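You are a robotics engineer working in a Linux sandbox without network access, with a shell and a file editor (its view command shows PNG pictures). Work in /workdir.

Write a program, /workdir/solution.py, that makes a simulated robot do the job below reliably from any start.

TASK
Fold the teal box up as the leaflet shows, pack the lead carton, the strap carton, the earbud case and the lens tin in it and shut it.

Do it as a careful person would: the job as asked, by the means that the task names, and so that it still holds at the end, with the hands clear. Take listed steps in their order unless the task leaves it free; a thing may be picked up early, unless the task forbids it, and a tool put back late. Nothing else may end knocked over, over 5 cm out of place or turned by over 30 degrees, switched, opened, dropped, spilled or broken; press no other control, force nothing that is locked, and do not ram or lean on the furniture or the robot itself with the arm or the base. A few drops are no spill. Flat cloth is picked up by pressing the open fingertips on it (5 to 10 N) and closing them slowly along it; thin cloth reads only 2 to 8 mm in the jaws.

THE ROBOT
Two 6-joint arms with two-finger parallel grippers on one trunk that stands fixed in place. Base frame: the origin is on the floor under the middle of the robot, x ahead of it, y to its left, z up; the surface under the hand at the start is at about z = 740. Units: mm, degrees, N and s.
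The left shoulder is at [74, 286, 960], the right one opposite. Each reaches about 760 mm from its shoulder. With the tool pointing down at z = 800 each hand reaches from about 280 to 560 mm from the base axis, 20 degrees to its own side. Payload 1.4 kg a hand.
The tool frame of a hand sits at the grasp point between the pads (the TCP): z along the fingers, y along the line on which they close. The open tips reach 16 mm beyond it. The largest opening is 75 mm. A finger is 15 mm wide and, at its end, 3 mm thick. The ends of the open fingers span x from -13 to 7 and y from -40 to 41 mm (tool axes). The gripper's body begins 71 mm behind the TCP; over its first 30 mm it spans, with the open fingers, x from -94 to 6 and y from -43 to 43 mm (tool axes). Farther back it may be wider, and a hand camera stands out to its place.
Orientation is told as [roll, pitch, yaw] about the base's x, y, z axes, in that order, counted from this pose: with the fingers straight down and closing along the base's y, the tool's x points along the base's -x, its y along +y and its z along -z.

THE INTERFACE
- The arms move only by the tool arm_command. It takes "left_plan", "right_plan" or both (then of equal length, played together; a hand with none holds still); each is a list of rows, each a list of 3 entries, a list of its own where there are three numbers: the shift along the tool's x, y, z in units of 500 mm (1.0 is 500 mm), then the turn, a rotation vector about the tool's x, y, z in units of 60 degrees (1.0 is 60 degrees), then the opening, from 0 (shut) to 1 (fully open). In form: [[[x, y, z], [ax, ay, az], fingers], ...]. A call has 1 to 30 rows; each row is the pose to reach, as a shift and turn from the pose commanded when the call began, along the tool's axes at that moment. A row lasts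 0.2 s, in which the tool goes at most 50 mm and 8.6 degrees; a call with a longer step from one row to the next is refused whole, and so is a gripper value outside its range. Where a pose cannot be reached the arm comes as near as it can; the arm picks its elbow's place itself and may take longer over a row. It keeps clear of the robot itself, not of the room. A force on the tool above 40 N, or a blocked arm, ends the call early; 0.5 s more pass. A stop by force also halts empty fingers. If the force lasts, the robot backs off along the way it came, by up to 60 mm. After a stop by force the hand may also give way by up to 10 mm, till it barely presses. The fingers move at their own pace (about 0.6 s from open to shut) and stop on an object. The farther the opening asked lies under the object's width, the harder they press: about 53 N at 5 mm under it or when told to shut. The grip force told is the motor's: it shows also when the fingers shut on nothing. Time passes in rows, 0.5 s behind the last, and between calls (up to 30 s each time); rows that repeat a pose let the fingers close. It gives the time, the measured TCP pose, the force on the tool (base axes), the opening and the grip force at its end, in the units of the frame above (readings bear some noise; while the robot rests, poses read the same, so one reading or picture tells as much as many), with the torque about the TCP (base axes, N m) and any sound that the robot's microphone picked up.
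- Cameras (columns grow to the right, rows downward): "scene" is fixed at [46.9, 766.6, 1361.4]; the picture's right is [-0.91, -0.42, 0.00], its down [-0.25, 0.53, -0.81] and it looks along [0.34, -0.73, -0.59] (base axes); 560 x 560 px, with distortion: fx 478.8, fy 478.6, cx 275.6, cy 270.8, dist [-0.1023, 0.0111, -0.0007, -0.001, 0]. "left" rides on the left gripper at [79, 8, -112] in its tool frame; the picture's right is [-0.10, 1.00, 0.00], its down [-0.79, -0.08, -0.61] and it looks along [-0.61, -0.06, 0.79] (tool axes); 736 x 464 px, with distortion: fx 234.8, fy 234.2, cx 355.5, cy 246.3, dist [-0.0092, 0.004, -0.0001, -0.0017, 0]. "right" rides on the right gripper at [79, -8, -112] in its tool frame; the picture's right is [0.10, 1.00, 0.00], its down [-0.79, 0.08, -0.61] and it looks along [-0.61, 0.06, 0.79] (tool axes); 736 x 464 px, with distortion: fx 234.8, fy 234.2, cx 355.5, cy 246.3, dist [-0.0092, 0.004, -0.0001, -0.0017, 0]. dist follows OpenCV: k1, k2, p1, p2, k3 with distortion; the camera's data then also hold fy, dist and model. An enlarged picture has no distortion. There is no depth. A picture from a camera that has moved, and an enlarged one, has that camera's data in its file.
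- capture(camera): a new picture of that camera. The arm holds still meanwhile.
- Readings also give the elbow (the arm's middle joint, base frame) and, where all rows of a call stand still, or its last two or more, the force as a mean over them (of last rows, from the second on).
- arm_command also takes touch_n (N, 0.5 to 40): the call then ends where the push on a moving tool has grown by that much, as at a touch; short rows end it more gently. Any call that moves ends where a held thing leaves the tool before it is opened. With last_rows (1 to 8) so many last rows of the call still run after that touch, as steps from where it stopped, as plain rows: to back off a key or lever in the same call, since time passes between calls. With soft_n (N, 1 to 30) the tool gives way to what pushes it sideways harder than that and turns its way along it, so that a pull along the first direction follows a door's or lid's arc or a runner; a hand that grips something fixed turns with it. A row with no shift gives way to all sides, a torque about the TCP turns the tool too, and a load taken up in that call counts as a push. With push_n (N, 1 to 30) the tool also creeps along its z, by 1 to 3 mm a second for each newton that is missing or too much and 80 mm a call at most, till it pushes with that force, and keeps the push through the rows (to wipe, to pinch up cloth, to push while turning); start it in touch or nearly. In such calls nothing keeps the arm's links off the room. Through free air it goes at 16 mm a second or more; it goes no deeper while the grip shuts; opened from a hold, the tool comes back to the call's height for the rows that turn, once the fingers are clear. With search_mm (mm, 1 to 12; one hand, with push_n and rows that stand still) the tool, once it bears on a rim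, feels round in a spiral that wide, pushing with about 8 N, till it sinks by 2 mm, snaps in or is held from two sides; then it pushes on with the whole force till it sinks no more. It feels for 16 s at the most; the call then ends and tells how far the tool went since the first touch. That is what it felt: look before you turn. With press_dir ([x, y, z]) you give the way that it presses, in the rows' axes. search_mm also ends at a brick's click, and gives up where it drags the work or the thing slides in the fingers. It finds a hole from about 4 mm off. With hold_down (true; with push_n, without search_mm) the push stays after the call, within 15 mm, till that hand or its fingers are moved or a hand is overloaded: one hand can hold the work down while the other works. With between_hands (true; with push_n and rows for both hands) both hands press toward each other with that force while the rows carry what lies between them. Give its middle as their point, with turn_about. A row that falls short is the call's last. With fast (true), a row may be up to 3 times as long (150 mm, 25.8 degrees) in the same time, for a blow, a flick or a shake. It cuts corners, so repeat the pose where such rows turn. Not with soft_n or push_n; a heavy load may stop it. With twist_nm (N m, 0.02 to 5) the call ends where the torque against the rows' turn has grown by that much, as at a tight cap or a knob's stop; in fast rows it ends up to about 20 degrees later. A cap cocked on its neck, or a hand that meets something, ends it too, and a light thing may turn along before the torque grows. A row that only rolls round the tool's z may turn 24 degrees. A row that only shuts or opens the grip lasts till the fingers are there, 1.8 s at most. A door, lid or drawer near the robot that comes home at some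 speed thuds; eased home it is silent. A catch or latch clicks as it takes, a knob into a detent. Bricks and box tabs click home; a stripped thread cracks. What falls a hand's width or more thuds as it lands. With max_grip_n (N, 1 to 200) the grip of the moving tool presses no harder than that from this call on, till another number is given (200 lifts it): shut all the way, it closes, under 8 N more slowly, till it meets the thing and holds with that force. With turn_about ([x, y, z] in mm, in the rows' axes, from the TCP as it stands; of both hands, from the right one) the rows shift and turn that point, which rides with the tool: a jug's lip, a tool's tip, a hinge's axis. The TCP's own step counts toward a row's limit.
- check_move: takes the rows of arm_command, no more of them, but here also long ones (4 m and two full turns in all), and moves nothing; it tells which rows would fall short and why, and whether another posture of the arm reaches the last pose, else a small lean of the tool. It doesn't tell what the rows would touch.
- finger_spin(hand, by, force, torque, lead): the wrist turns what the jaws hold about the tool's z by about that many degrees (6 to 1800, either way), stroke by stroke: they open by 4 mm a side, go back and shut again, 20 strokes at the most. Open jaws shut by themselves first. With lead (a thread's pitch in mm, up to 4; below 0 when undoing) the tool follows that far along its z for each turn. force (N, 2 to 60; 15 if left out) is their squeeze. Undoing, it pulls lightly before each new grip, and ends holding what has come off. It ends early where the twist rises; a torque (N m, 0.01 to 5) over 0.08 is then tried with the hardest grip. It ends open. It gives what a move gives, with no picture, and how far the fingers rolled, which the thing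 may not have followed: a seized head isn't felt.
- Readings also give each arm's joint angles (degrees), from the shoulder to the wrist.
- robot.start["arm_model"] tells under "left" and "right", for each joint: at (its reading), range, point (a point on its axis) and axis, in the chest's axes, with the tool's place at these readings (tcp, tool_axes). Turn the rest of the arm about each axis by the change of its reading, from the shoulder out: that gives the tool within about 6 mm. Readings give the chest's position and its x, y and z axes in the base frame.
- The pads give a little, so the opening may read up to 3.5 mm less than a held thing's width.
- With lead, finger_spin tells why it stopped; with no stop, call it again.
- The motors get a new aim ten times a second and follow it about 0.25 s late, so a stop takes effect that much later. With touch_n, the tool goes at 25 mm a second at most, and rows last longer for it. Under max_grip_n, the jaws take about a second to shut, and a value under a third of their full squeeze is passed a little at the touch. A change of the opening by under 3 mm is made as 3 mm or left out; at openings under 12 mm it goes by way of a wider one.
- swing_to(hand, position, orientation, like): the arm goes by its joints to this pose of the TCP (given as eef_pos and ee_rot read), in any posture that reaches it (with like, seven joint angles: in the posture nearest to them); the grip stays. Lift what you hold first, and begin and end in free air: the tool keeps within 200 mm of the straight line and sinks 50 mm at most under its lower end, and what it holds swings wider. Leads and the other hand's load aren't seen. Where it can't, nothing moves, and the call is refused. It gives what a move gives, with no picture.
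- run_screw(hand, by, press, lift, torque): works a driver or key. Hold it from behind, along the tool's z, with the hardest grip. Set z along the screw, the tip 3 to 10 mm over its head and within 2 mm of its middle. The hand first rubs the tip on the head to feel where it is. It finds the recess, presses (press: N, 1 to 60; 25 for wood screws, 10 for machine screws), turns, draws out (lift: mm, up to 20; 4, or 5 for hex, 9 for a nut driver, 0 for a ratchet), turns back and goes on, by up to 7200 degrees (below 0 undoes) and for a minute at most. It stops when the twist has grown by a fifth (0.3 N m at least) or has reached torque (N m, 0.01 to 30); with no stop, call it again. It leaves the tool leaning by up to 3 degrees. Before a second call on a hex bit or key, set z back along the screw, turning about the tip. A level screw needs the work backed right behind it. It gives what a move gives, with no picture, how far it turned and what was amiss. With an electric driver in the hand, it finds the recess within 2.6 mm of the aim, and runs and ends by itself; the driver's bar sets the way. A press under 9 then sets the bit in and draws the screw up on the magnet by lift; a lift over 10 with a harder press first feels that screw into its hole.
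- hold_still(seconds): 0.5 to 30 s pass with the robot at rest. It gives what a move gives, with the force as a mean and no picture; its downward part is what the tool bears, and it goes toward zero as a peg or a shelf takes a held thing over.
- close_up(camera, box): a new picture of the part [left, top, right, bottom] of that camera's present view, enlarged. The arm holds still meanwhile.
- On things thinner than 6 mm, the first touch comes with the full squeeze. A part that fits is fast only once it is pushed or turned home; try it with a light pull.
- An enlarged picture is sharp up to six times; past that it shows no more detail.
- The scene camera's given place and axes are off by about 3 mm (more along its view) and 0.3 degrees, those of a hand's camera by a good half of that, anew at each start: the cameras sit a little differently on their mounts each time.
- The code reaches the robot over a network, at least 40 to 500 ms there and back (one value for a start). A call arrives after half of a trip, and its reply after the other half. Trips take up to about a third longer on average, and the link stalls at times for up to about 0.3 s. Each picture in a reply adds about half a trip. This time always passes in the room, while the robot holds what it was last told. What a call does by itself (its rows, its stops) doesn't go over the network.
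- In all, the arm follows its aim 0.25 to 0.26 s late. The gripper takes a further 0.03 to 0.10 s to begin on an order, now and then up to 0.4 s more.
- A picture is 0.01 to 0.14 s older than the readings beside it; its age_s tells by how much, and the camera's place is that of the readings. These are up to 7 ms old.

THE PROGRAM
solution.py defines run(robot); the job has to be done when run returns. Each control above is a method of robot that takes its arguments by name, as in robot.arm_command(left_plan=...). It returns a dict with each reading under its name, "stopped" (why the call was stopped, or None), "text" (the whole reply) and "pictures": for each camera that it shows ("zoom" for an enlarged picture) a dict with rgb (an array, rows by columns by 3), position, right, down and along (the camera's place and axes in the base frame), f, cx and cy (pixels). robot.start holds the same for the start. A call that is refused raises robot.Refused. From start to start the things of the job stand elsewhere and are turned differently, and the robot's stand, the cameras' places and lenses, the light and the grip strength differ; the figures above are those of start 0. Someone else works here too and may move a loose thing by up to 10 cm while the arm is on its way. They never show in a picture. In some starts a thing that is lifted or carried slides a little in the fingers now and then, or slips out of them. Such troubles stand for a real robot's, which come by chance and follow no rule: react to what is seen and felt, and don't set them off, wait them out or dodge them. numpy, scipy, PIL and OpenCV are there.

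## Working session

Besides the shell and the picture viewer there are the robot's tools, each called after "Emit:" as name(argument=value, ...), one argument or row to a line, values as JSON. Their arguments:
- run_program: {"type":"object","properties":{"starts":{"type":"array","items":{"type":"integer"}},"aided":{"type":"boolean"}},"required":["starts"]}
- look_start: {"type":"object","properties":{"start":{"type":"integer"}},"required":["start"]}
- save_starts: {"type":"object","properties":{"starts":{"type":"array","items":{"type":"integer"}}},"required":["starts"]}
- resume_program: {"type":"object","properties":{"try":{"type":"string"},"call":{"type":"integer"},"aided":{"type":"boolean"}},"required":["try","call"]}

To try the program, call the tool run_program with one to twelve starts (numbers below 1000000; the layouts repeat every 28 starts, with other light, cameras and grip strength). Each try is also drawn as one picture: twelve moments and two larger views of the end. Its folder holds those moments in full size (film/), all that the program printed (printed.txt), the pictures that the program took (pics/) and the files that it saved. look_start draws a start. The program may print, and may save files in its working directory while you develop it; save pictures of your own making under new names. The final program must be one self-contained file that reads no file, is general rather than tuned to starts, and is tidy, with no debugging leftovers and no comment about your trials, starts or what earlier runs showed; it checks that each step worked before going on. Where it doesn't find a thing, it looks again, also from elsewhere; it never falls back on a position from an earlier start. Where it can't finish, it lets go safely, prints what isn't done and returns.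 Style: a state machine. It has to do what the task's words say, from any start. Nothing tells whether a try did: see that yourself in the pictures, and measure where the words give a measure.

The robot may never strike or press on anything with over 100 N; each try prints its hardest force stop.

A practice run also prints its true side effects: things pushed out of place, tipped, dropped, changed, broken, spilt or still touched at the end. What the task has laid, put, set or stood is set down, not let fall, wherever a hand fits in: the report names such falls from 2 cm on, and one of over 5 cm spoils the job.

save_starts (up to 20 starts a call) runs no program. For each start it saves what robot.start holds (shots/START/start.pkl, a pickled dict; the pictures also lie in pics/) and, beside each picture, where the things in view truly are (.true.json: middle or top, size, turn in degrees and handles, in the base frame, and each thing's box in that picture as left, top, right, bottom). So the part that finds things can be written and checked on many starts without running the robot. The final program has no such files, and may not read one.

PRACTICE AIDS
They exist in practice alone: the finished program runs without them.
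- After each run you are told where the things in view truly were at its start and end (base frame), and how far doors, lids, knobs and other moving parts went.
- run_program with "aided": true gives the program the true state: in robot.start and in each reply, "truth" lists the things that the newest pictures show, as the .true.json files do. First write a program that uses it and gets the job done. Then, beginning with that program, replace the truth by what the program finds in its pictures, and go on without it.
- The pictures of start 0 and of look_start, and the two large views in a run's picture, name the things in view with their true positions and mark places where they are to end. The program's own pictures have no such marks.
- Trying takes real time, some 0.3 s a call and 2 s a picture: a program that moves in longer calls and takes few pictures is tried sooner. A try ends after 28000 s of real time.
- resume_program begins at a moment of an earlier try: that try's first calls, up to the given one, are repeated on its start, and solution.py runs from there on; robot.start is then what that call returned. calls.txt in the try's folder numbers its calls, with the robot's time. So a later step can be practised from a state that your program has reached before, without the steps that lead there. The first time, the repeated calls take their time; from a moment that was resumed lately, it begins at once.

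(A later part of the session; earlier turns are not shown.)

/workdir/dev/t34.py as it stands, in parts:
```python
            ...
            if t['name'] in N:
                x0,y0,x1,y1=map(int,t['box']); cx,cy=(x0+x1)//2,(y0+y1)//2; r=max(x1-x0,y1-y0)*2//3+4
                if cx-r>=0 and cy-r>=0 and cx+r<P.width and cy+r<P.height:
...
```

```bash
cd /workdir; cat dev/e22.py dev/e24.py dev/e25.py dev/e27.py dev/e32.py dev/e33.py
```

```text
def lay_over(G,arm,grip,flap,hand_top,goal):
    name=flap.name; hinge=PANELS[name].hinge
    r=(grip.frame.t-hinge)@flap.out
    def force(a):
        down=min(24,6.0*a/(r*(max(-cos(a),0)+0.25*sin(a))))
        return -W*down-flap.out*0.22*down
    def tight(a,s=1): return grip.at({name:a},push=force(a)*s)
    def loose(a):
        at=grip.at({name:a}); n=turn(flap.axis,a)@-W
        return finger(at.tip+n*CARD/2,grip.at({name:hand_top}).R,n,14,force(a))
    a0=G.angles[name]
    G.move(arm,*[tight(a,np.interp(a,(a0,110),(.3,1))) for a in np.linspace(a0,hand_top,6)[1:]],spin=4); 
    G.move(arm,*[loose(a) for a in np.linspace(hand_top+4,goal,5)],loose(goal),speed=3); 
    miss=(arm.tip_in(G.box).t-G.tip(arm))[2]
    G.move(arm,loose(goal)._replace(push=force(goal)-W*miss),speed=3); 
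    G.arms.call('hold_still',seconds=6); G.peek('held'); G.show(arm)
    G.move(arm,*[loose(a) for a in np.linspace(goal,hand_top,4)[1:]],*[tight(hand_top,.7)]*2,speed=4); 
    G.move(arm,*[tight(a,np.interp(a,(90,hand_top),(.1,.7))) for a in np.linspace(hand_top,90,4)[1:]],spin=5); 
def side(G,name,after=None):
    L=G.left; flap=side_flap(G,name)
    for _ in range(3):
        if flap.angle(G)>=11 or pinch_up(G,L,flap)>=11: break
    G.mark()
    def way(o):
        top,tilt,lean=o
        g=Grip(G,name,flap.edge-flap.out*10,flap.out,flap.camera_side,lean)
        return [At(flap.edge-flap.out*25+W*h,turn(flap.axis,-tilt)@leaning(flap.camera_side,lean)) for h in (0,70)]+[g.at({name:top})]
    o=G.choose(L,way,product((135,130,125,120),(15,0),(0,8,16,24))); print(o)
    grip=take(G,L,flap,*o[1:]); G.mark('taken')
    lay_over(G,L,grip,flap,o[0],155)
    if after: G.carry(L,grip.at({name:90}),after); G.peek('carried')
    let_go(G,L,grip,{name:90}); G.angles.update({name[:-4]+e+'ear':-20 for e in ('front ','back ')}); G.look(L,{name:(60,110),**{name[:-4]+e+'ear':(-40,10) for e in ('front ','back ')}}); G.mark()

def ear(G,arm,name):
    for _ in range(3):
        a=G.angles[name]
        if abs(a-88)<6: break
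        goal=150
        grip,first=ear_grip(G,arm,name,a,goal); print(first,grip.frame.R)
        grasp(G,arm,grip,{name:first})
        G.move(arm,*[grip.at({name:x}) for x in np.linspace(first,goal,12)],grip.at({name:goal})); G.arms.call('hold_still',seconds=6); G.peek(f'twisted {first} {goal}',arm); G.show(arm); G.zoom()
        G.move(arm,*[grip.at({name:x}) for x in np.linspace(goal,88,6)])
        let_go(G,arm,grip,{name:88}); G.look(arm,{name:(40,120)})
def run(robot):
    G=Dev(robot)
    G.hold(G.left,V*105); G.mark(); ear(G,G.right,'left front ear'); G.mark(); ear(G,G.right,'right front ear'); G.rise(G.left); G.mark()
def ear(G,arm,name,rest=88):
    for _ in range(3):
        if G.angles[name]>rest-12: break
        twist_ear(G,arm,name,rest)
def run(robot):
    G=Dev(robot)
    shift_box(G,G.left,Frame.on_table(370,60,-15)); G.peek('shifted'); G.mark()
    G.hold(G.left,V*200,12); G.mark(); ear(G,G.right,'left front ear'); G.mark(); ear(G,G.right,'right front ear'); G.withdraw(G.right); G.withdraw(G.left); G.mark()
def ear(G,arm,name,rest=88):
    for _ in range(3):
        if G.angles[name]>rest-12: break
        twist_ear(G,arm,name,rest)
def run(robot):
    G=Dev(robot)
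    G.hold(G.right,-V*160,12); G.mark(); ear(G,G.left,'left back ear'); G.mark(); ear(G,G.left,'right back ear'); G.withdraw(G.right); G.withdraw(G.left); G.zoom(); G.mark()
def roll(a,b): return {'front':a,'top':b*.2,'inner':b*.8}
def lift_front(G,arm,holder,grip,force,top):
    def at(a,e,push,down=4):
        ang={**G.angles,**roll(a,e-a)}
        w=grip.at(ang,push=V*push-W*down)
        return w._replace(lever=panel_frames(WORLD,ang)['front'](PANELS['top'].hinge)-w.tip)
    e0=G.angles['top']+G.angles['inner']
    G.against(arm,[at(a,np.interp(a,(0,45),(e0,top)),np.interp(a,(0,35),(0,6))) for a in (9,18,27,36,45)],holder,force,speed=4,spin=3); G.peek('45',arm); G.show(arm)
    G.against(arm,[at(a,top,6) for a in (55,65,75)],holder,force,speed=4,spin=3); G.peek('75',arm); G.show(arm)
    G.against(arm,[at(a,top,6) for a in (82,90)],holder,force,speed=4,spin=3); G.peek('90',arm); G.show(arm); G.show(holder)
    G.arms.call('hold_still',seconds=5); G.peek('held',arm); G.show(arm)
    G.against(arm,[at(a,top-(90-a)*.6,np.interp(a,(53,90),(0,4)),2) for a in (80,70,60,53)],holder,force,speed=5,spin=4); G.peek('back',arm); G.show(arm)
    let_go(G,arm,grip,roll(53,top-37*.6-53)); G.look(arm,{'front':(20,90),'inner':(-20,60)})
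def run(robot):
    G=Dev(robot); R=G.right
    grip=Grip(G,'inner',vec(0,-187.5+10.6),-V,G.near,8)
    lift_front(G,R,G.left,grip,20,110); G.zoom(); G.mark()
def snd(G): return [l for l in G.spy.last['text'].splitlines() if 'sound' in l.lower() or 'click' in l]
def run(robot):
    G=Dev(robot); R=G.right; L=G.left; arm=R
    G.angles.update(front=49,top=5,inner=32); U0=-65; LEAN=-25
    def mv(say,*w,**o):
        try: G.move(R,*w,**o)
        except Trouble as e: print(e)
        s=snd(G); G.peek(f'{say} {s}',R); G.show(R)
    def at(a,t,i,r,tilt,gap,N,off=0,lean=-10):
        fr=panel_frames(WORLD,{**G.angles,'front':a,'top':t,'inner':i})['inner']
        n=fr.R@-W
        return finger(fr(vec(U0,-136.3-r,0))+n*(off+1.5),turn(-U,-tilt)@leaning(G.near,lean),V,gap,-n*N)
    a,t,i=(G.angles[k] for k in('front','top','inner'))
    G.travel(R,at(a,t,i,60,20,56,0,15)); G.look(R)
    G.move(R,at(a,t,i,38,20,56,0,12)); G.arms.settle(R)
    w=[(a,t,i,38,20,56,0),(62,6,40,38,20,56,1.5),(75,8,50,38,20,56,3),(83,11,62,38,20,56,3),(88,15,75,38,20,56,4),(90,15,95,38,15,52,5),(90,15,110,39,8,46,6),(90,18,125,41,0,40,6)]
    mv('rolled',*[at(*x) for x in w],speed=5,spin=3)
    Rf=leaning(G.near,LEAN)
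    mv('pinch',At(vec(U0,-66,26),Rf,30.,-W*5),At(vec(U0,-73.4,26),Rf,0.,ZERO),At(),At(),At(),At(),speed=4)
    G.arms.call('hold_still',seconds=3); G.mark()
    mv('loose',*[At(gap=13.)]*3)
    lever=Rf@vec(-85,0,-87)
    for f in (10,20,30):
        mv(f'press {f}',At(vec(U0,-73.4,15),Rf,push=-W*f,lever=lever),At(),At(),At(),speed=3)
    G.zoom(p=(0,-70,40),size=240); G.mark()
    mv('pinch',*[At(gap=0.)]*5); G.arms.call('hold_still',seconds=3); G.peek(str(snd(G)),R)
    mv('open',At(push=ZERO),*[At(gap=40.)]*3)
def snd(G): return [l for l in G.spy.last['text'].splitlines() if ':' not in l or not any(l.startswith(k) for k in ('left','right','chest','clock'))]
def run(robot):
    G=Dev(robot); R=G.right; L=G.left
    def mv(say,*w,**o):
        try: G.move(R,*w,**o)
        except Trouble as e: print(e)
        s=snd(G); k=[k for k in G.spy.last if not k.startswith(('left','right','chest'))]; G.peek(f'{say} {s} {k}',R); G.show(R)
    Rf=leaning(G.near,-25); U0=-65
    mv('pinch',*[At(gap=0.)]*5)
    mv('loose',*[At(gap=13.)]*5)
    mv('pinch',*[At(gap=0.)]*5)
    mv('loose',*[At(gap=13.)]*5)
    G.move(R,At(vec(U0,-73.4,22),Rf,push=ZERO),At(gap=24.),At(),At(vec(U0,-73.4,90))); G.peek('up',R)
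    G.rise(L); G.park(L); G.arms.call('hold_still',seconds=10)
    G.angles.update(front=90,top=80,inner=100); G.look(R,{'inner':(60,120)}); G.park(R); G.zoom(p=(0,-70,30),size=240); G.mark()
```

```bash
cd /workdir; cat dev/e34.py dev/e37.py dev/e38.py dev/e41.py dev/e42.py dev/e43.py dev/e47.py dev/e48.py
```

```text
def run(robot):
    G=Dev(robot); R=G.right; L=G.left
    G.box=G.spy.pose(); L.error=Frame(); R.error=Frame(); G.box_touched=False
    G.angles.update({'front':90,'top':90,'inner':90,'left front ear':90,'right front ear':90,'left back ear':88,'right back ear':83,'left side':90,'right side':90})
    p=PANELS['back']; Rg=leaning(G.near,15); spot=vec(-20,-73.4,26)
    def at(a,gap=0.,back=0.,f=0.):
        T=Frame.about(p.hinge,turn(p.axis,-a))@Frame(Rg,spot)
        tip=T(-W*back)
        return At(tip,T.R,gap,-W*f,p.hinge-tip)
    G.travel(L,at(0,40.,70)); G.look(L); G.move(L,at(0,40.,45),at(0,40.)); G.arms.settle(L); G.move(L,*[at(0)]*4); G.show(L)
    for part in ((8,16,24,32,40),(50,60),(70,80)):
        G.move(L,*[at(a,f=1+a*.11) for a in part],speed=12,spin=4); G.show(L); G.zoom(str(part[-1]),p=(0,80,60),size=480)
    G.arms.call('hold_still',seconds=6); G.peek('held')
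    G.move(L,*[at(a,f=max(0,(a-45)*.25)) for a in (70,60,50,40,30,20,10,0)],speed=14,spin=5)
    G.move(L,at(0,40.),at(0,40.),at(0,40.,70)); G.box_touched=True; G.angles['back']=45
    G.look(L,{'back':(20,70),'lid':(-20,20)}); G.park(L); G.zoom(p=(0,80,60),size=480); G.mark()
def on_wall(bench,gap=0.,back=0.,lean=15,u=-20):
    R=leaning(bench.near,lean); return At(vec(u,-73.4,26)-R[:,2]*back,R,gap,ZERO)
def take_wall(G,arm,lean=15,u=-20):
    G.travel(arm,on_wall(G,40.,70,lean,u)); G.look(arm); G.move(arm,on_wall(G,40.,45,lean,u),on_wall(G,40.,0,lean,u)); G.arms.settle(arm); G.move(arm,*[At(gap=0.)]*4); G.box_touched=True; G.show(arm)
def behind_lid(G,b,l,d,e,F=0.,off=0.,lean=0):
    fr=panel_frames(WORLD,{**G.angles,'back':b,'lid':l})['lid']; n=fr.R[:,2]
    return At(fr(vec(0,129.7+d,0))-n*(3+off),turn(U,e-90)@leaning(G.near,lean),0.,n*F)
def present(G,arm,x,y,yaw,lean=15):
    G.carry(arm,on_wall(G,lean=lean,u=0),Frame.on_table(x,y,yaw)); G.move(arm,At(push=-W*10))
def run(robot):
    G=Dev(robot); R=G.right; L=G.left; G.angles.update(back=32,lid=0)
    take_wall(G,R,15,0); present(G,R,420,-20,0); G.mark()
    bl=lambda *x,**k: behind_lid(G,*x,lean=30,**k)
    a=bl(32,0,135,20,off=18); out=a._replace(tip=a.tip-a.R[:,2]*90)
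    G.travel(L,out,190); G.zoom(p=(0,80,60),size=480)
    try: G.look(L,{'back':(15,60)})
    except Trouble as e: print(e)
    G.move(L,a)
    for w in ([(35,0,135,20,0),(50,5,120,22,1)],[(70,15,80,25,2)],[(80,21,60,28,3),(90,28,45,30,4)]):
        G.move(L,*[bl(*x) for x in w],speed=10); G.show(L); G.peek(str(w[-1]),R)
    G.zoom(p=(0,80,60),size=480); G.arms.call('hold_still',seconds=6); G.peek('held',R)
    G.move(L,*[bl(*x) for x in [(70,20,70,25,1),(50,15,100,22,0),(35,8,125,20,0)]],speed=14)
    G.move(L,At(G.tip(L)-a.R[:,2]*100)); G.angles.update(back=42,lid=15); G.arms.call('hold_still',seconds=3); G.peek('free',R);G.zoom(p=(0,80,60),size=480); G.mark()
def on_wall(bench,gap=0.,back=0.,lean=15,u=-20):
    R=leaning(bench.near,lean); return At(vec(u,-73.4,26)-R[:,2]*back,R,gap,ZERO)
def take_wall(G,arm,lean=15,u=-20):
    G.travel(arm,on_wall(G,40.,70,lean,u)); G.look(arm); G.move(arm,on_wall(G,40.,45,lean,u),on_wall(G,40.,0,lean,u)); G.arms.settle(arm); G.move(arm,*[At(gap=0.)]*4); G.box_touched=True; G.show(arm)
def behind_lid(G,b,l,d,e,F=0.,off=0.,lean=0):
    fr=panel_frames(WORLD,{**G.angles,'back':b,'lid':l})['lid']; n=fr.R[:,2]
    return At(fr(vec(0,129.7+d,0))-n*(3+off),turn(U,e-90)@leaning(G.near,lean),0.,n*F)
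def present(G,arm,x,y,yaw,lean=15):
    G.carry(arm,on_wall(G,lean=lean,u=0),Frame.on_table(x,y,yaw)); G.move(arm,At(push=-W*10))
def twist_wing(G,arm,name,rest):
    p=PANELS[name]; spot=p.outward*120+V*238
    grip,first,last=twist_plan(G,arm,name,spot,V,rest/KEPT); note(name,first,last,grip.frame.R[:,0],grip.frame.R[:,2])
    G.arms.swing(G.box,{arm:G.drawn_in(arm,grip.at({name:first},44.,back=110))})
    G.look(arm,{'back':(25,65),'lid':(-10,35)})
    G.move(arm,grip.at({name:first},44.,back=45),grip.at({name:first},44.)); G.arms.settle(arm); G.zoom('around',p=(0,150,120),size=380)
    G.move(arm,*[grip.at({name:first})]*4); G.show(arm)
    G.move(arm,*[grip.at({name:a}) for a in np.linspace(first,last,12)],grip.at({name:last}))
    G.arms.call('hold_still',seconds=SETTING); G.peek('held',G.right); G.show(arm); G.zoom(p=(0,150,120),size=380)
    rest=last*KEPT
    G.move(arm,*[grip.at({name:a}) for a in np.linspace(last,rest,6)])
    let_go(G,arm,grip,{name:rest},back=50); G.move(arm,G.drawn_in(arm,grip.at(gap=30.,back=110))); G.look(arm,{name:(40,120)})
def run(robot):
    G=Dev(robot); R=G.right; L=G.left; G.angles.update(back=44,lid=10)
    G.rise(L,250)
    present(G,R,495,-45,25); twist_wing(G,L,'left wing',87); G.mark()
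    present(G,R,440,-30,32); twist_wing(G,L,'right wing',87); G.zoom(p=(0,150,120),size=380); G.mark()
def on_wall(bench,gap=0.,back=0.,lean=15,u=-20):
    R=leaning(bench.near,lean); return At(vec(u,-73.4,26)-R[:,2]*back,R,gap,ZERO)
def take_wall(G,arm,lean=15,u=-20):
    G.travel(arm,on_wall(G,40.,70,lean,u)); G.look(arm); G.move(arm,on_wall(G,40.,45,lean,u),on_wall(G,40.,0,lean,u)); G.arms.settle(arm); G.move(arm,*[At(gap=0.)]*4); G.box_touched=True; G.show(arm)
def behind_lid(G,b,l,d,e,F=0.,off=0.,lean=0):
    fr=panel_frames(WORLD,{**G.angles,'back':b,'lid':l})['lid']; n=fr.R[:,2]
    return At(fr(vec(0,129.7+d,0))-n*(3+off),turn(U,e-90)@leaning(G.near,lean),0.,n*F)
def present(G,arm,x,y,yaw,lean=15):
    G.carry(arm,on_wall(G,lean=lean,u=0),Frame.on_table(x,y,yaw)); G.move(arm,At(push=-W*10))
def heard(G): return G.spy.last.get('heard') or ''
def run(robot):
    G=Dev(robot); R=G.right; L=G.left
    grip=Grip(G,'flap',vec(0,300),V,G.near,0)
    b,l=G.angles['back'],G.angles['lid']
    G.move(L,*[grip.at({'back':b*(1-s),'lid':l*(1-s),'flap':100*s},push=-W*4*s) for s in np.linspace(0,1,6)[1:]],speed=15); G.angles.update(back=0,lid=0,flap=100)
    def loose(a,f=1):
        back=turn(U,a)@-W
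        return finger(grip.at({'flap':a}).tip+back*CARD/2,turn(U,np.interp(a,(100,170),(10,3)))@leaning(G.near),V,np.interp(a,(100,140),(10,32)),(-back*.5-W*.5)*f*a/12)
    G.move(L,*[loose(a) for a in np.linspace(105,172,8)],loose(172),speed=4); G.show(L); G.peek('over',R)
    G.arms.call('hold_still',seconds=6); G.peek('held',R); G.zoom(p=(0,230,30),size=300)
    G.move(L,*[loose(a,np.interp(a,(100,170),(0,1))) for a in (150,125,100)],speed=5)
    G.move(L,At(vec(0,265,25),leaning(G.near),40.,ZERO),At(vec(0,260,130))); G.arms.call('hold_still',seconds=3)
    G.angles.update(back=11,lid=5); G.look(L,{'back':(0,45),'flap':(70,120)}); G.mark()
    bl=lambda *x,**k: behind_lid(G,*x,lean=30,**k)
    a=bl(11,6,125,25,off=16); out=a._replace(tip=a.tip-a.R[:,2]*70)
    G.travel(L,out,130); G.move(L,a)
    G.move(L,*[bl(*x) for x in [(20,6,125,22,0),(35,6,125,20,0),(50,8,120,22,1),(70,15,80,25,2),(80,22,60,28,3),(90,35,50,35,4)]],speed=10); G.arms.call('hold_still',seconds=6); G.peek('up',R)
    G.move(L,*[bl(*x) for x in [(70,25,65,25,1),(50,18,75,22,0),(35,12,85,20,0)]],speed=14); G.peek('rest',R); G.mark()
    G.move(R,At(push=ZERO),At(gap=36.),At()); G.move(R,At(vec(0,-73,80)))
    stop=lambda off,h=18: At(vec(0,-78-6-off,h),leaning(-V,43),60.)
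    G.move(R,stop(40,80),stop(12)); G.move(R,stop(0),speed=4); G.peek('stop',R); G.zoom(p=(0,0,50),size=380); G.mark()
    for w in ([(45,14,80,22,0),(60,18,65,25,1),(75,22,52,28,2.5),(90,28,45,30,4)],[(90,45,50,45,4)],[(90,60,60,55,4)],[(90,72,70,62,4)],[(90,82,85,70,4)],[(90,90,100,70,6)]):
        G.arms.move(G.box,{L:[bl(*x) for x in w],R:[At(push=V*x[4]*sin(x[0]+x[1])) for x in w]},speed=6); h=heard(G); G.show(L); G.zoom(f'{w[-1]} {h}',p=(0,0,50),size=300)
    G.arms.call('hold_still',seconds=6); G.mark()
    G.rise(L); G.arms.call('hold_still',seconds=5); G.zoom(p=(0,0,50),size=300); G.peek('',R)
def on_wall(bench,gap=0.,back=0.,lean=15,u=-20):
    R=leaning(bench.near,lean); return At(vec(u,-73.4,26)-R[:,2]*back,R,gap,ZERO)
def take_wall(G,arm,lean=15,u=-20):
    G.travel(arm,on_wall(G,40.,70,lean,u)); G.look(arm); G.move(arm,on_wall(G,40.,45,lean,u),on_wall(G,40.,0,lean,u)); G.arms.settle(arm); G.move(arm,*[At(gap=0.)]*4); G.box_touched=True; G.show(arm)
def behind_lid(G,b,l,d,e,F=0.,off=0.,lean=0):
    fr=panel_frames(WORLD,{**G.angles,'back':b,'lid':l})['lid']; n=fr.R[:,2]
    return At(fr(vec(0,129.7+d,0))-n*(3+off),turn(U,e-90)@leaning(G.near,lean),0.,n*F)
def present(G,arm,x,y,yaw,lean=15):
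    G.carry(arm,on_wall(G,lean=lean,u=0),Frame.on_table(x,y,yaw)); G.move(arm,At(push=-W*10))
def heard(G): return G.spy.last.get('heard') or ''
def run(robot):
    G=Dev(robot); R=G.right; L=G.left; G.angles.update(back=8,lid=4)
    bl=lambda *x,**k: behind_lid(G,*x,lean=30,**k)
    a=bl(8,4,130,28); a=a._replace(tip=vec(0,258,13)); out=a._replace(tip=vec(0,300,30))
    G.travel(L,out,130); G.move(L,a._replace(tip=vec(0,290,13))); G.arms.settle(L); G.move(L,a,speed=8); G.show(L); G.zoom('under',p=(0,230,30),size=380)
    G.move(L,*[bl(*x) for x in [(15,5,128,25,0),(25,6,125,22,0),(35,6,125,20,0),(50,8,120,22,1),(70,15,80,25,2),(80,22,60,28,3),(90,35,50,35,4)]],speed=10); G.arms.call('hold_still',seconds=6); G.peek('up',R)
    G.move(L,*[bl(*x) for x in [(70,25,65,25,1),(50,18,75,22,0),(35,12,85,20,0)]],speed=14); G.peek('rest',R); G.mark()
    G.move(R,At(push=ZERO),At(gap=36.),At()); G.move(R,At(vec(0,-73,80)))
    stop=lambda off,h=18: At(vec(0,-78-6-off,h),leaning(-V,43),60.)
    G.move(R,stop(50,80)); G.look(R); G.move(R,stop(25)); G.arms.settle(R); G.peek('near',R);G.move(R,stop(8),speed=4); G.peek('stop',R); G.zoom(p=(0,0,50),size=380); G.mark()
    for w in ([(45,14,80,22,0),(60,18,65,25,1),(75,22,52,28,2.5),(90,28,45,30,4)],[(90,45,50,45,4)],[(90,60,60,55,4)],[(90,72,70,62,4)],[(90,82,85,70,4)],[(90,90,100,70,6)]):
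        G.arms.move(G.box,{L:[bl(*x) for x in w],R:[At(push=V*x[4]*sin(x[0]+x[1])) for x in w]},speed=6); h=heard(G); G.show(L); G.zoom(f'{w[-1]} {h}',p=(0,0,50),size=300); G.mark()
    G.arms.call('hold_still',seconds=6); G.mark()
    G.rise(L); G.arms.call('hold_still',seconds=5); G.zoom(p=(0,0,50),size=300); G.peek('',R)
def on_wall(bench,gap=0.,back=0.,lean=15,u=-20):
    R=leaning(bench.near,lean); return At(vec(u,-73.4,26)-R[:,2]*back,R,gap,ZERO)
def take_wall(G,arm,lean=15,u=-20):
    G.travel(arm,on_wall(G,40.,70,lean,u)); G.look(arm); G.move(arm,on_wall(G,40.,45,lean,u),on_wall(G,40.,0,lean,u)); G.arms.settle(arm); G.move(arm,*[At(gap=0.)]*4); G.box_touched=True; G.show(arm)
def behind_lid(G,b,l,d,e,F=0.,off=0.,lean=0):
    fr=panel_frames(WORLD,{**G.angles,'back':b,'lid':l})['lid']; n=fr.R[:,2]
    return At(fr(vec(0,129.7+d,0))-n*(3+off),turn(U,e-90)@leaning(G.near,lean),0.,n*F)
def present(G,arm,x,y,yaw,lean=15):
    G.carry(arm,on_wall(G,lean=lean,u=0),Frame.on_table(x,y,yaw)); G.move(arm,At(push=-W*10))
def heard(G): return G.spy.last.get('heard') or ''
def on_flap(G,th,ph,gap,F=0.,off=0.,e=18,lean=20,r=28):
    fr=panel_frames(WORLD,{**G.angles,'back':90,'lid':th,'flap':ph})['flap']; n=fr.R[:,2]
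    return finger(fr(vec(0,272.6+r,0))-n*off,turn(U,90-e)@leaning(G.near,lean),W,gap,n*F)
def run(robot):
    G=Dev(robot); R=G.right; L=G.left
    grip=Grip(G,'flap',vec(0,300),V,G.near,0)
    b,l=G.angles['back'],G.angles['lid']; print(b,l)
    at=lambda s: grip.at({'back':b+(22-b)*s,'lid':l+(3-l)*s,'flap':100*s})
    G.move(L,*[at(s) for s in np.linspace(0,1,7)[1:]],speed=15); G.arms.call('hold_still',seconds=4); G.peek('flap',R); G.show(L)
    G.angles.update(back=36,lid=8,flap=57)
    G.move(L,*[grip.at({'back':22+14*s,'lid':3+5*s,'flap':100-43*s}) for s in (.33,.66)]); G.move(L,grip.at(),grip.at(gap=36.),At()); G.move(L,At(grip.at(back=25).tip,turn(U,-25)@grip.at().R),At(grip.at(back=30).tip+vec(-20,50,10),turn(U,-45)@grip.at().R)); G.peek('free',R); G.mark()
    bl=lambda *x,**k: behind_lid(G,*x,lean=30,**k)
    a=bl(35,8,125,20,off=18); out=a._replace(tip=a.tip-a.R[:,2]*90)
    G.travel(L,out,210); G.move(L,a); G.peek('behind',R)
    G.move(R,At(push=ZERO),At(gap=36.),At()); G.move(R,At(vec(0,-73,85)))
    Rs=turn(U,90-18)@leaning(G.near,20)
    G.move(R,At(vec(0,-120,70),Rs,0.),At(vec(0,-100,27))); G.arms.settle(R); G.move(R,At(vec(0,-80,27)),speed=4); G.peek('stop',R); G.mark()
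    for w in ([(35,8,120,20,0),(45,14,80,22,0),(60,18,65,25,1),(75,22,52,28,2.5),(90,28,45,30,4)],[(90,45,50,45,3),(90,62,55,55,3)]):
        G.arms.move(G.box,{L:[bl(*x) for x in w],R:[At(push=V*x[4]*sin(x[0]+x[1])) for x in w]},speed=6); G.show(L); G.peek(str(w[-1]),R)
    G.move(R,At(vec(0,-115,40),push=ZERO),on_flap(G,62,58,48.,off=25)); G.peek('facing',R); G.zoom(p=(0,0,50),size=300); G.mark()
    for w in ([(62,58,0),(63,75,1.5),(64,90,3),(65,105,4.5)],[(70,105,4.5)],[(77,102,4.5)]):
        G.arms.move(G.box,{L:[bl(90,t,55,55,3)._replace(push=bl(90,t,55,55,3).push-V*F*.7) for t,p,F in w],R:[on_flap(G,t,p,48.,F) for t,p,F in w]},speed=4); G.show(L); G.show(R); G.peek(str(w[-1]),R); G.zoom(p=(0,-40,50),size=240); G.mark()
    G.arms.move(G.box,{L:[bl(90,79,55,55,4)],R:[At(vec(0,-100,45),push=ZERO)]},speed=6); G.peek('right off',R)
    for x in ((90,85,60,65,8),(90,90,60,65,12)):
        G.move(L,bl(*x),speed=4); G.show(L); G.peek(f'{x} {heard(G)}',R)
    G.mark(); G.arms.call('hold_still',seconds=3)
    G.rise(L,160); G.arms.call('hold_still',seconds=2); G.peek('free',R); G.arms.call('hold_still',seconds=20); G.zoom(p=(0,0,50),size=300)
def on_wall(bench,gap=0.,back=0.,lean=15,u=-20):
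    R=leaning(bench.near,lean); return At(vec(u,-73.4,26)-R[:,2]*back,R,gap,ZERO)
def take_wall(G,arm,lean=15,u=-20):
    G.travel(arm,on_wall(G,40.,70,lean,u)); G.look(arm); G.move(arm,on_wall(G,40.,45,lean,u),on_wall(G,40.,0,lean,u)); G.arms.settle(arm); G.move(arm,*[At(gap=0.)]*4); G.box_touched=True; G.show(arm)
def behind_lid(G,b,l,d,e,F=0.,off=0.,lean=0):
    fr=panel_frames(WORLD,{**G.angles,'back':b,'lid':l})['lid']; n=fr.R[:,2]
    return At(fr(vec(0,129.7+d,0))-n*(3+off),turn(U,e-90)@leaning(G.near,lean),0.,n*F)
def present(G,arm,x,y,yaw,lean=15):
    G.carry(arm,on_wall(G,lean=lean,u=0),Frame.on_table(x,y,yaw)); G.move(arm,At(push=-W*10))
def heard(G): return G.spy.last.get('heard') or ''
def run(robot):
    G=Dev(robot); R=G.right; L=G.left; G.angles.update(back=36,lid=10,flap=54)
    Rs=turn(U,90-28)@leaning(G.near,15)
    def on_flap(th,ph,F=0.,off=0.,r=29):
        fr=panel_frames(WORLD,{**G.angles,'back':90,'lid':th,'flap':ph})['flap']; n=fr.R[:,2]
        return At(fr(vec(0,272.6+r,0))-n*(off+2),Rs,0.,V*F)
    bl=lambda *x,**k: behind_lid(G,*x,lean=30,**k)
    a=bl(36,10,62,22,off=16); out=a._replace(tip=a.tip-a.R[:,2]*110)
    G.travel(L,out._replace(tip=out.tip+V*50),210); G.move(L,out); G.look(L,{'back':(25,60)}); b0=G.angles['back']; G.move(L,bl(b0,10,62,22,off=16))
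    G.move(R,At(push=ZERO),At(gap=36.),At()); G.move(R,At(vec(0,-73,85)))
    G.move(R,At(vec(0,-135,90),Rs,0.)); G.look(R); G.move(R,At(vec(0,-100,44))); G.arms.settle(R); G.move(R,At(vec(0,-81,44)),speed=4); G.peek('stop',R); G.mark()
    for w in ([(b0,10,62,22,0),(60,16,56,25,1.5),(75,22,52,28,2.5),(90,28,48,30,4)],[(90,45,52,45,3.5),(90,62,58,55,3)]):
        G.arms.move(G.box,{L:[bl(*x) for x in w],R:[At(push=V*x[4]*sin(x[0]+x[1])) for x in w]},speed=6); G.show(L); G.peek(str(w[-1]),R)
    G.arms.move(G.box,{L:[At(push=-W*3)],R:[At(push=ZERO)]}); G.move(R,At(vec(0,-125,50)),At(vec(0,-135,100))); G.box_touched=True; G.angles.update(back=89,lid=62); G.mark()
    for k in range(2):
        G.look(R,{'lid':(45,80),'flap':(40,70)}); t0=G.angles['lid']
        if abs(t0-65)<3: break
        G.move(L,At(G.tip(L)+W*(t0-65)*1.0),speed=4); G.angles['lid']=65
    G.zoom(p=(0,0,50),size=300); G.mark()
    p0=G.angles['flap']; l0=G.tip(L)
    G.move(R,on_flap(t0,p0,off=14)); G.arms.settle(R); G.peek('facing',R)
    for w in ([(t0,p0,0),(t0+1,72,2)],[(t0+2,88,3.5),(max(t0+3,68),104,5)],[(72,104,5),(78,100,5)]):
        G.arms.move(G.box,{L:[At(l0-W*(t-t0)*.9,push=-W*3-V*F*.8) for t,p,F in w],R:[on_flap(t,p,F) for t,p,F in w]},speed=3); G.show(L); G.show(R); G.peek(str(np.round(w[-1])),R); G.mark()
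    G.arms.move(G.box,{L:[At(push=-W*6)],R:[At(G.tip(R)+vec(0,-40,15),push=ZERO)]},speed=6); G.peek('right off',R)
    for f in (12,18):
        G.move(L,At(vec(0,l0[1],58),push=-W*f),speed=4); G.peek(f'{f} {heard(G)}',R)
    G.mark(); G.arms.call('hold_still',seconds=3)
    G.rise(L,200); G.arms.call('hold_still',seconds=2); G.peek('free',R); G.arms.call('hold_still',seconds=20); G.zoom(p=(0,0,50),size=300)
def on_wall(bench,gap=0.,back=0.,lean=15,u=-20):
    R=leaning(bench.near,lean); return At(vec(u,-73.4,26)-R[:,2]*back,R,gap,ZERO)
def take_wall(G,arm,lean=15,u=-20):
    G.travel(arm,on_wall(G,40.,70,lean,u)); G.look(arm); G.move(arm,on_wall(G,40.,45,lean,u),on_wall(G,40.,0,lean,u)); G.arms.settle(arm); G.move(arm,*[At(gap=0.)]*4); G.box_touched=True; G.show(arm)
def behind_lid(G,b,l,d,e,F=0.,off=0.,lean=0):
    fr=panel_frames(WORLD,{**G.angles,'back':b,'lid':l})['lid']; n=fr.R[:,2]
    return At(fr(vec(0,129.7+d,0))-n*(3+off),turn(U,e-90)@leaning(G.near,lean),0.,n*F)
def present(G,arm,x,y,yaw,lean=15):
    G.carry(arm,on_wall(G,lean=lean,u=0),Frame.on_table(x,y,yaw)); G.move(arm,At(push=-W*10))
def heard(G): return G.spy.last.get('heard') or ''
def run(robot):
    G=Dev(robot); R=G.right; L=G.left; G.angles.update(back=36,lid=10,flap=54)
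    Rs=turn(U,90-28)@leaning(G.near,15)
    def on_flap(th,ph,F=0.,off=0.,r=29):
        fr=panel_frames(WORLD,{**G.angles,'back':90,'lid':th,'flap':ph})['flap']; n=fr.R[:,2]
        return At(fr(vec(0,272.6+r,0))-n*(off+2),Rs,0.,V*F)
    bl=lambda *x,**k: behind_lid(G,*x,lean=30,**k)
    a=bl(36,10,62,22,off=16); out=a._replace(tip=a.tip-a.R[:,2]*110)
    G.travel(L,out._replace(tip=out.tip+V*50),210); G.move(L,out); G.look(L,{'back':(25,60)}); b0=G.angles['back']; G.move(L,bl(b0,10,62,22,off=16))
    def stop(al,F,down=2): return finger(vec(0,-78,38),turn(U,al)@leaning(G.near,15),-V,22.,V*F-W*down)
    G.move(L,*[bl(*x) for x in [(b0,10,62,22,0),(60,16,58,25,1.5),(75,20,55,28,2.5),(90,24,52,30,4)]],speed=6); G.show(L); G.peek('up',R); G.mark()
    G.move(R,At(push=V*3),At(gap=22.),At(),stop(0,3.5),stop(15,3.5),stop(30,3.5),spin=4); G.show(R); G.peek('rolled',R)
    for al,w in ((62,[(90,42,54,42,3.5)]),(62,[(90,63,58,55,3)])):
        G.arms.move(G.box,{L:[bl(*x) for x in w],R:[stop(al,x[4]*sin(x[0]+x[1])) for x in w]},speed=6,spin=4); G.show(L); G.show(R); G.peek(str(w[-1]),R)
    G.arms.move(G.box,{L:[At(push=-W*3)],R:[At(push=ZERO)]}); G.move(R,At(vec(0,-125,55)),At(vec(0,-135,100),gap=0.)); G.box_touched=True; G.angles.update(back=89,lid=62); G.mark()
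    for k in range(2):
        G.look(R,{'lid':(45,80),'flap':(40,70)}); t0=G.angles['lid']
        if abs(t0-65)<3: break
        G.move(L,At(G.tip(L)+W*(t0-65)*1.0),speed=4); G.angles['lid']=65
    G.zoom(p=(0,0,50),size=300); G.mark()
    p0=G.angles['flap']; l0=G.tip(L)
    G.move(R,on_flap(t0,p0,off=14)); G.arms.settle(R); G.peek('facing',R)
    for w in ([(t0,p0,0),(t0+1,72,2)],[(t0+2,88,3.5),(max(t0+3,68),104,5)],[(72,104,5),(78,100,5)]):
        G.arms.move(G.box,{L:[At(l0-W*(t-t0)*.9,push=-W*3-V*F*.8) for t,p,F in w],R:[on_flap(t,p,F) for t,p,F in w]},speed=3); G.show(L); G.show(R); G.peek(str(np.round(w[-1])),R); G.mark()
    G.arms.move(G.box,{L:[At(push=-W*6)],R:[At(G.tip(R)+vec(0,-40,15),push=ZERO)]},speed=6); G.peek('right off',R)
    for f in (12,18):
        G.move(L,At(vec(0,l0[1],58),push=-W*f),speed=4); G.peek(f'{f} {heard(G)}',R)
    G.mark(); G.arms.call('hold_still',seconds=3)
    G.rise(L,200); G.arms.call('hold_still',seconds=2); G.peek('free',R); G.arms.call('hold_still',seconds=20); G.zoom(p=(0,0,50),size=300)
```

```bash
cd /workdir; sed -i "s/x0,y0,x1,y1=map(int,t\['box'\])/x0,y0,x1,y1=map(int,t.get('box',(0,0,0,0)))/" dev/t34.py; python3 dev/t34.py | tail -5; ls start0/pics; cat dev/load.py
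```

```text
0 [ 21. -40. 477.] 1 [ 22. -40. 472.] 2 [ 32. -42. 465.] 3 [ 22. -39. 465.] 4 [ 24. -41. 470.] 5 [ 19. -37. 465.] 6 [ 19. -29. 488.] 7 [ 27. -37. 462.] 8 [ 23. -37. 461.] 9 [ 23. -43. 496.] 10 [ 23. -38. 461.] 11 [ 18. -34. 474.] 12 [ 30. -41. 470.] 13 [ 22. -39. 476.] 14 [ 23. -39. 468.] 15 [ 19. -32. 457.] 16 [ 20. -37. 471.] 17 [ 23. -38. 471.] 18 [ 22. -42. 492.] 19 [ 20. -39. 468.] 20 [ 21. -34. 486.] 21 [ 26. -40. 473.] 22 [ 22. -39. 467.] 23 [ 22. -33. 503.] 24 [ 22. -37. 483.] 25 [ 24. -39. 469.] 26 [ 29. -41. 465.] 27 [ 22. -38. 438.] 
lead carton 76 [[-8.0, -6.0, -5.0, -3.0, -2.0], [-158.0, -145.0, -123.0, -82.0, -30.0], [-41.0, 7.0, 29.0, 44.0, 52.0]]
strap carton 76 [[1.0, 9.0, 12.0, 15.0, 17.0], [37.0, 41.0, 44.0, 46.0, 47.0], [-67.0, 0.0, 21.0, 34.0, 40.0]]
earbud case 77 [[-23.0, -22.0, -21.0, -20.0, -19.0], [27.0, 29.0, 31.0, 32.0, 33.0], [-42.0, 41.0, 58.0, 70.0, 77.0]]
lens tin 67 [[-22.0, -21.0, -20.0, -19.0, -18.0], [24.0, 27.0, 30.0, 33.0, 34.0], [-37.0, -2.0, 22.0, 50.0, 82.0]]
000_left.json
000_left.png
000_right.json
000_right.png
000_scene.json
000_scene.png
import glob,pickle,json,sys
for f in sorted(glob.glob('/workdir/src/[a-y]_*.py')): exec(compile(open(f).read(),f,'exec'))
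STATE=None
exec(compile(open('/workdir/dev/harness.py').read(),'harness','exec'))
def state(tr,n):
    d=undump(pickle.load(open(glob.glob(f'/workdir/runs/{tr:03d}_*/state_{n}.pkl')[0],'rb')))
    G=Bench.__new__(Bench); G.__dict__.update(d); return G
```

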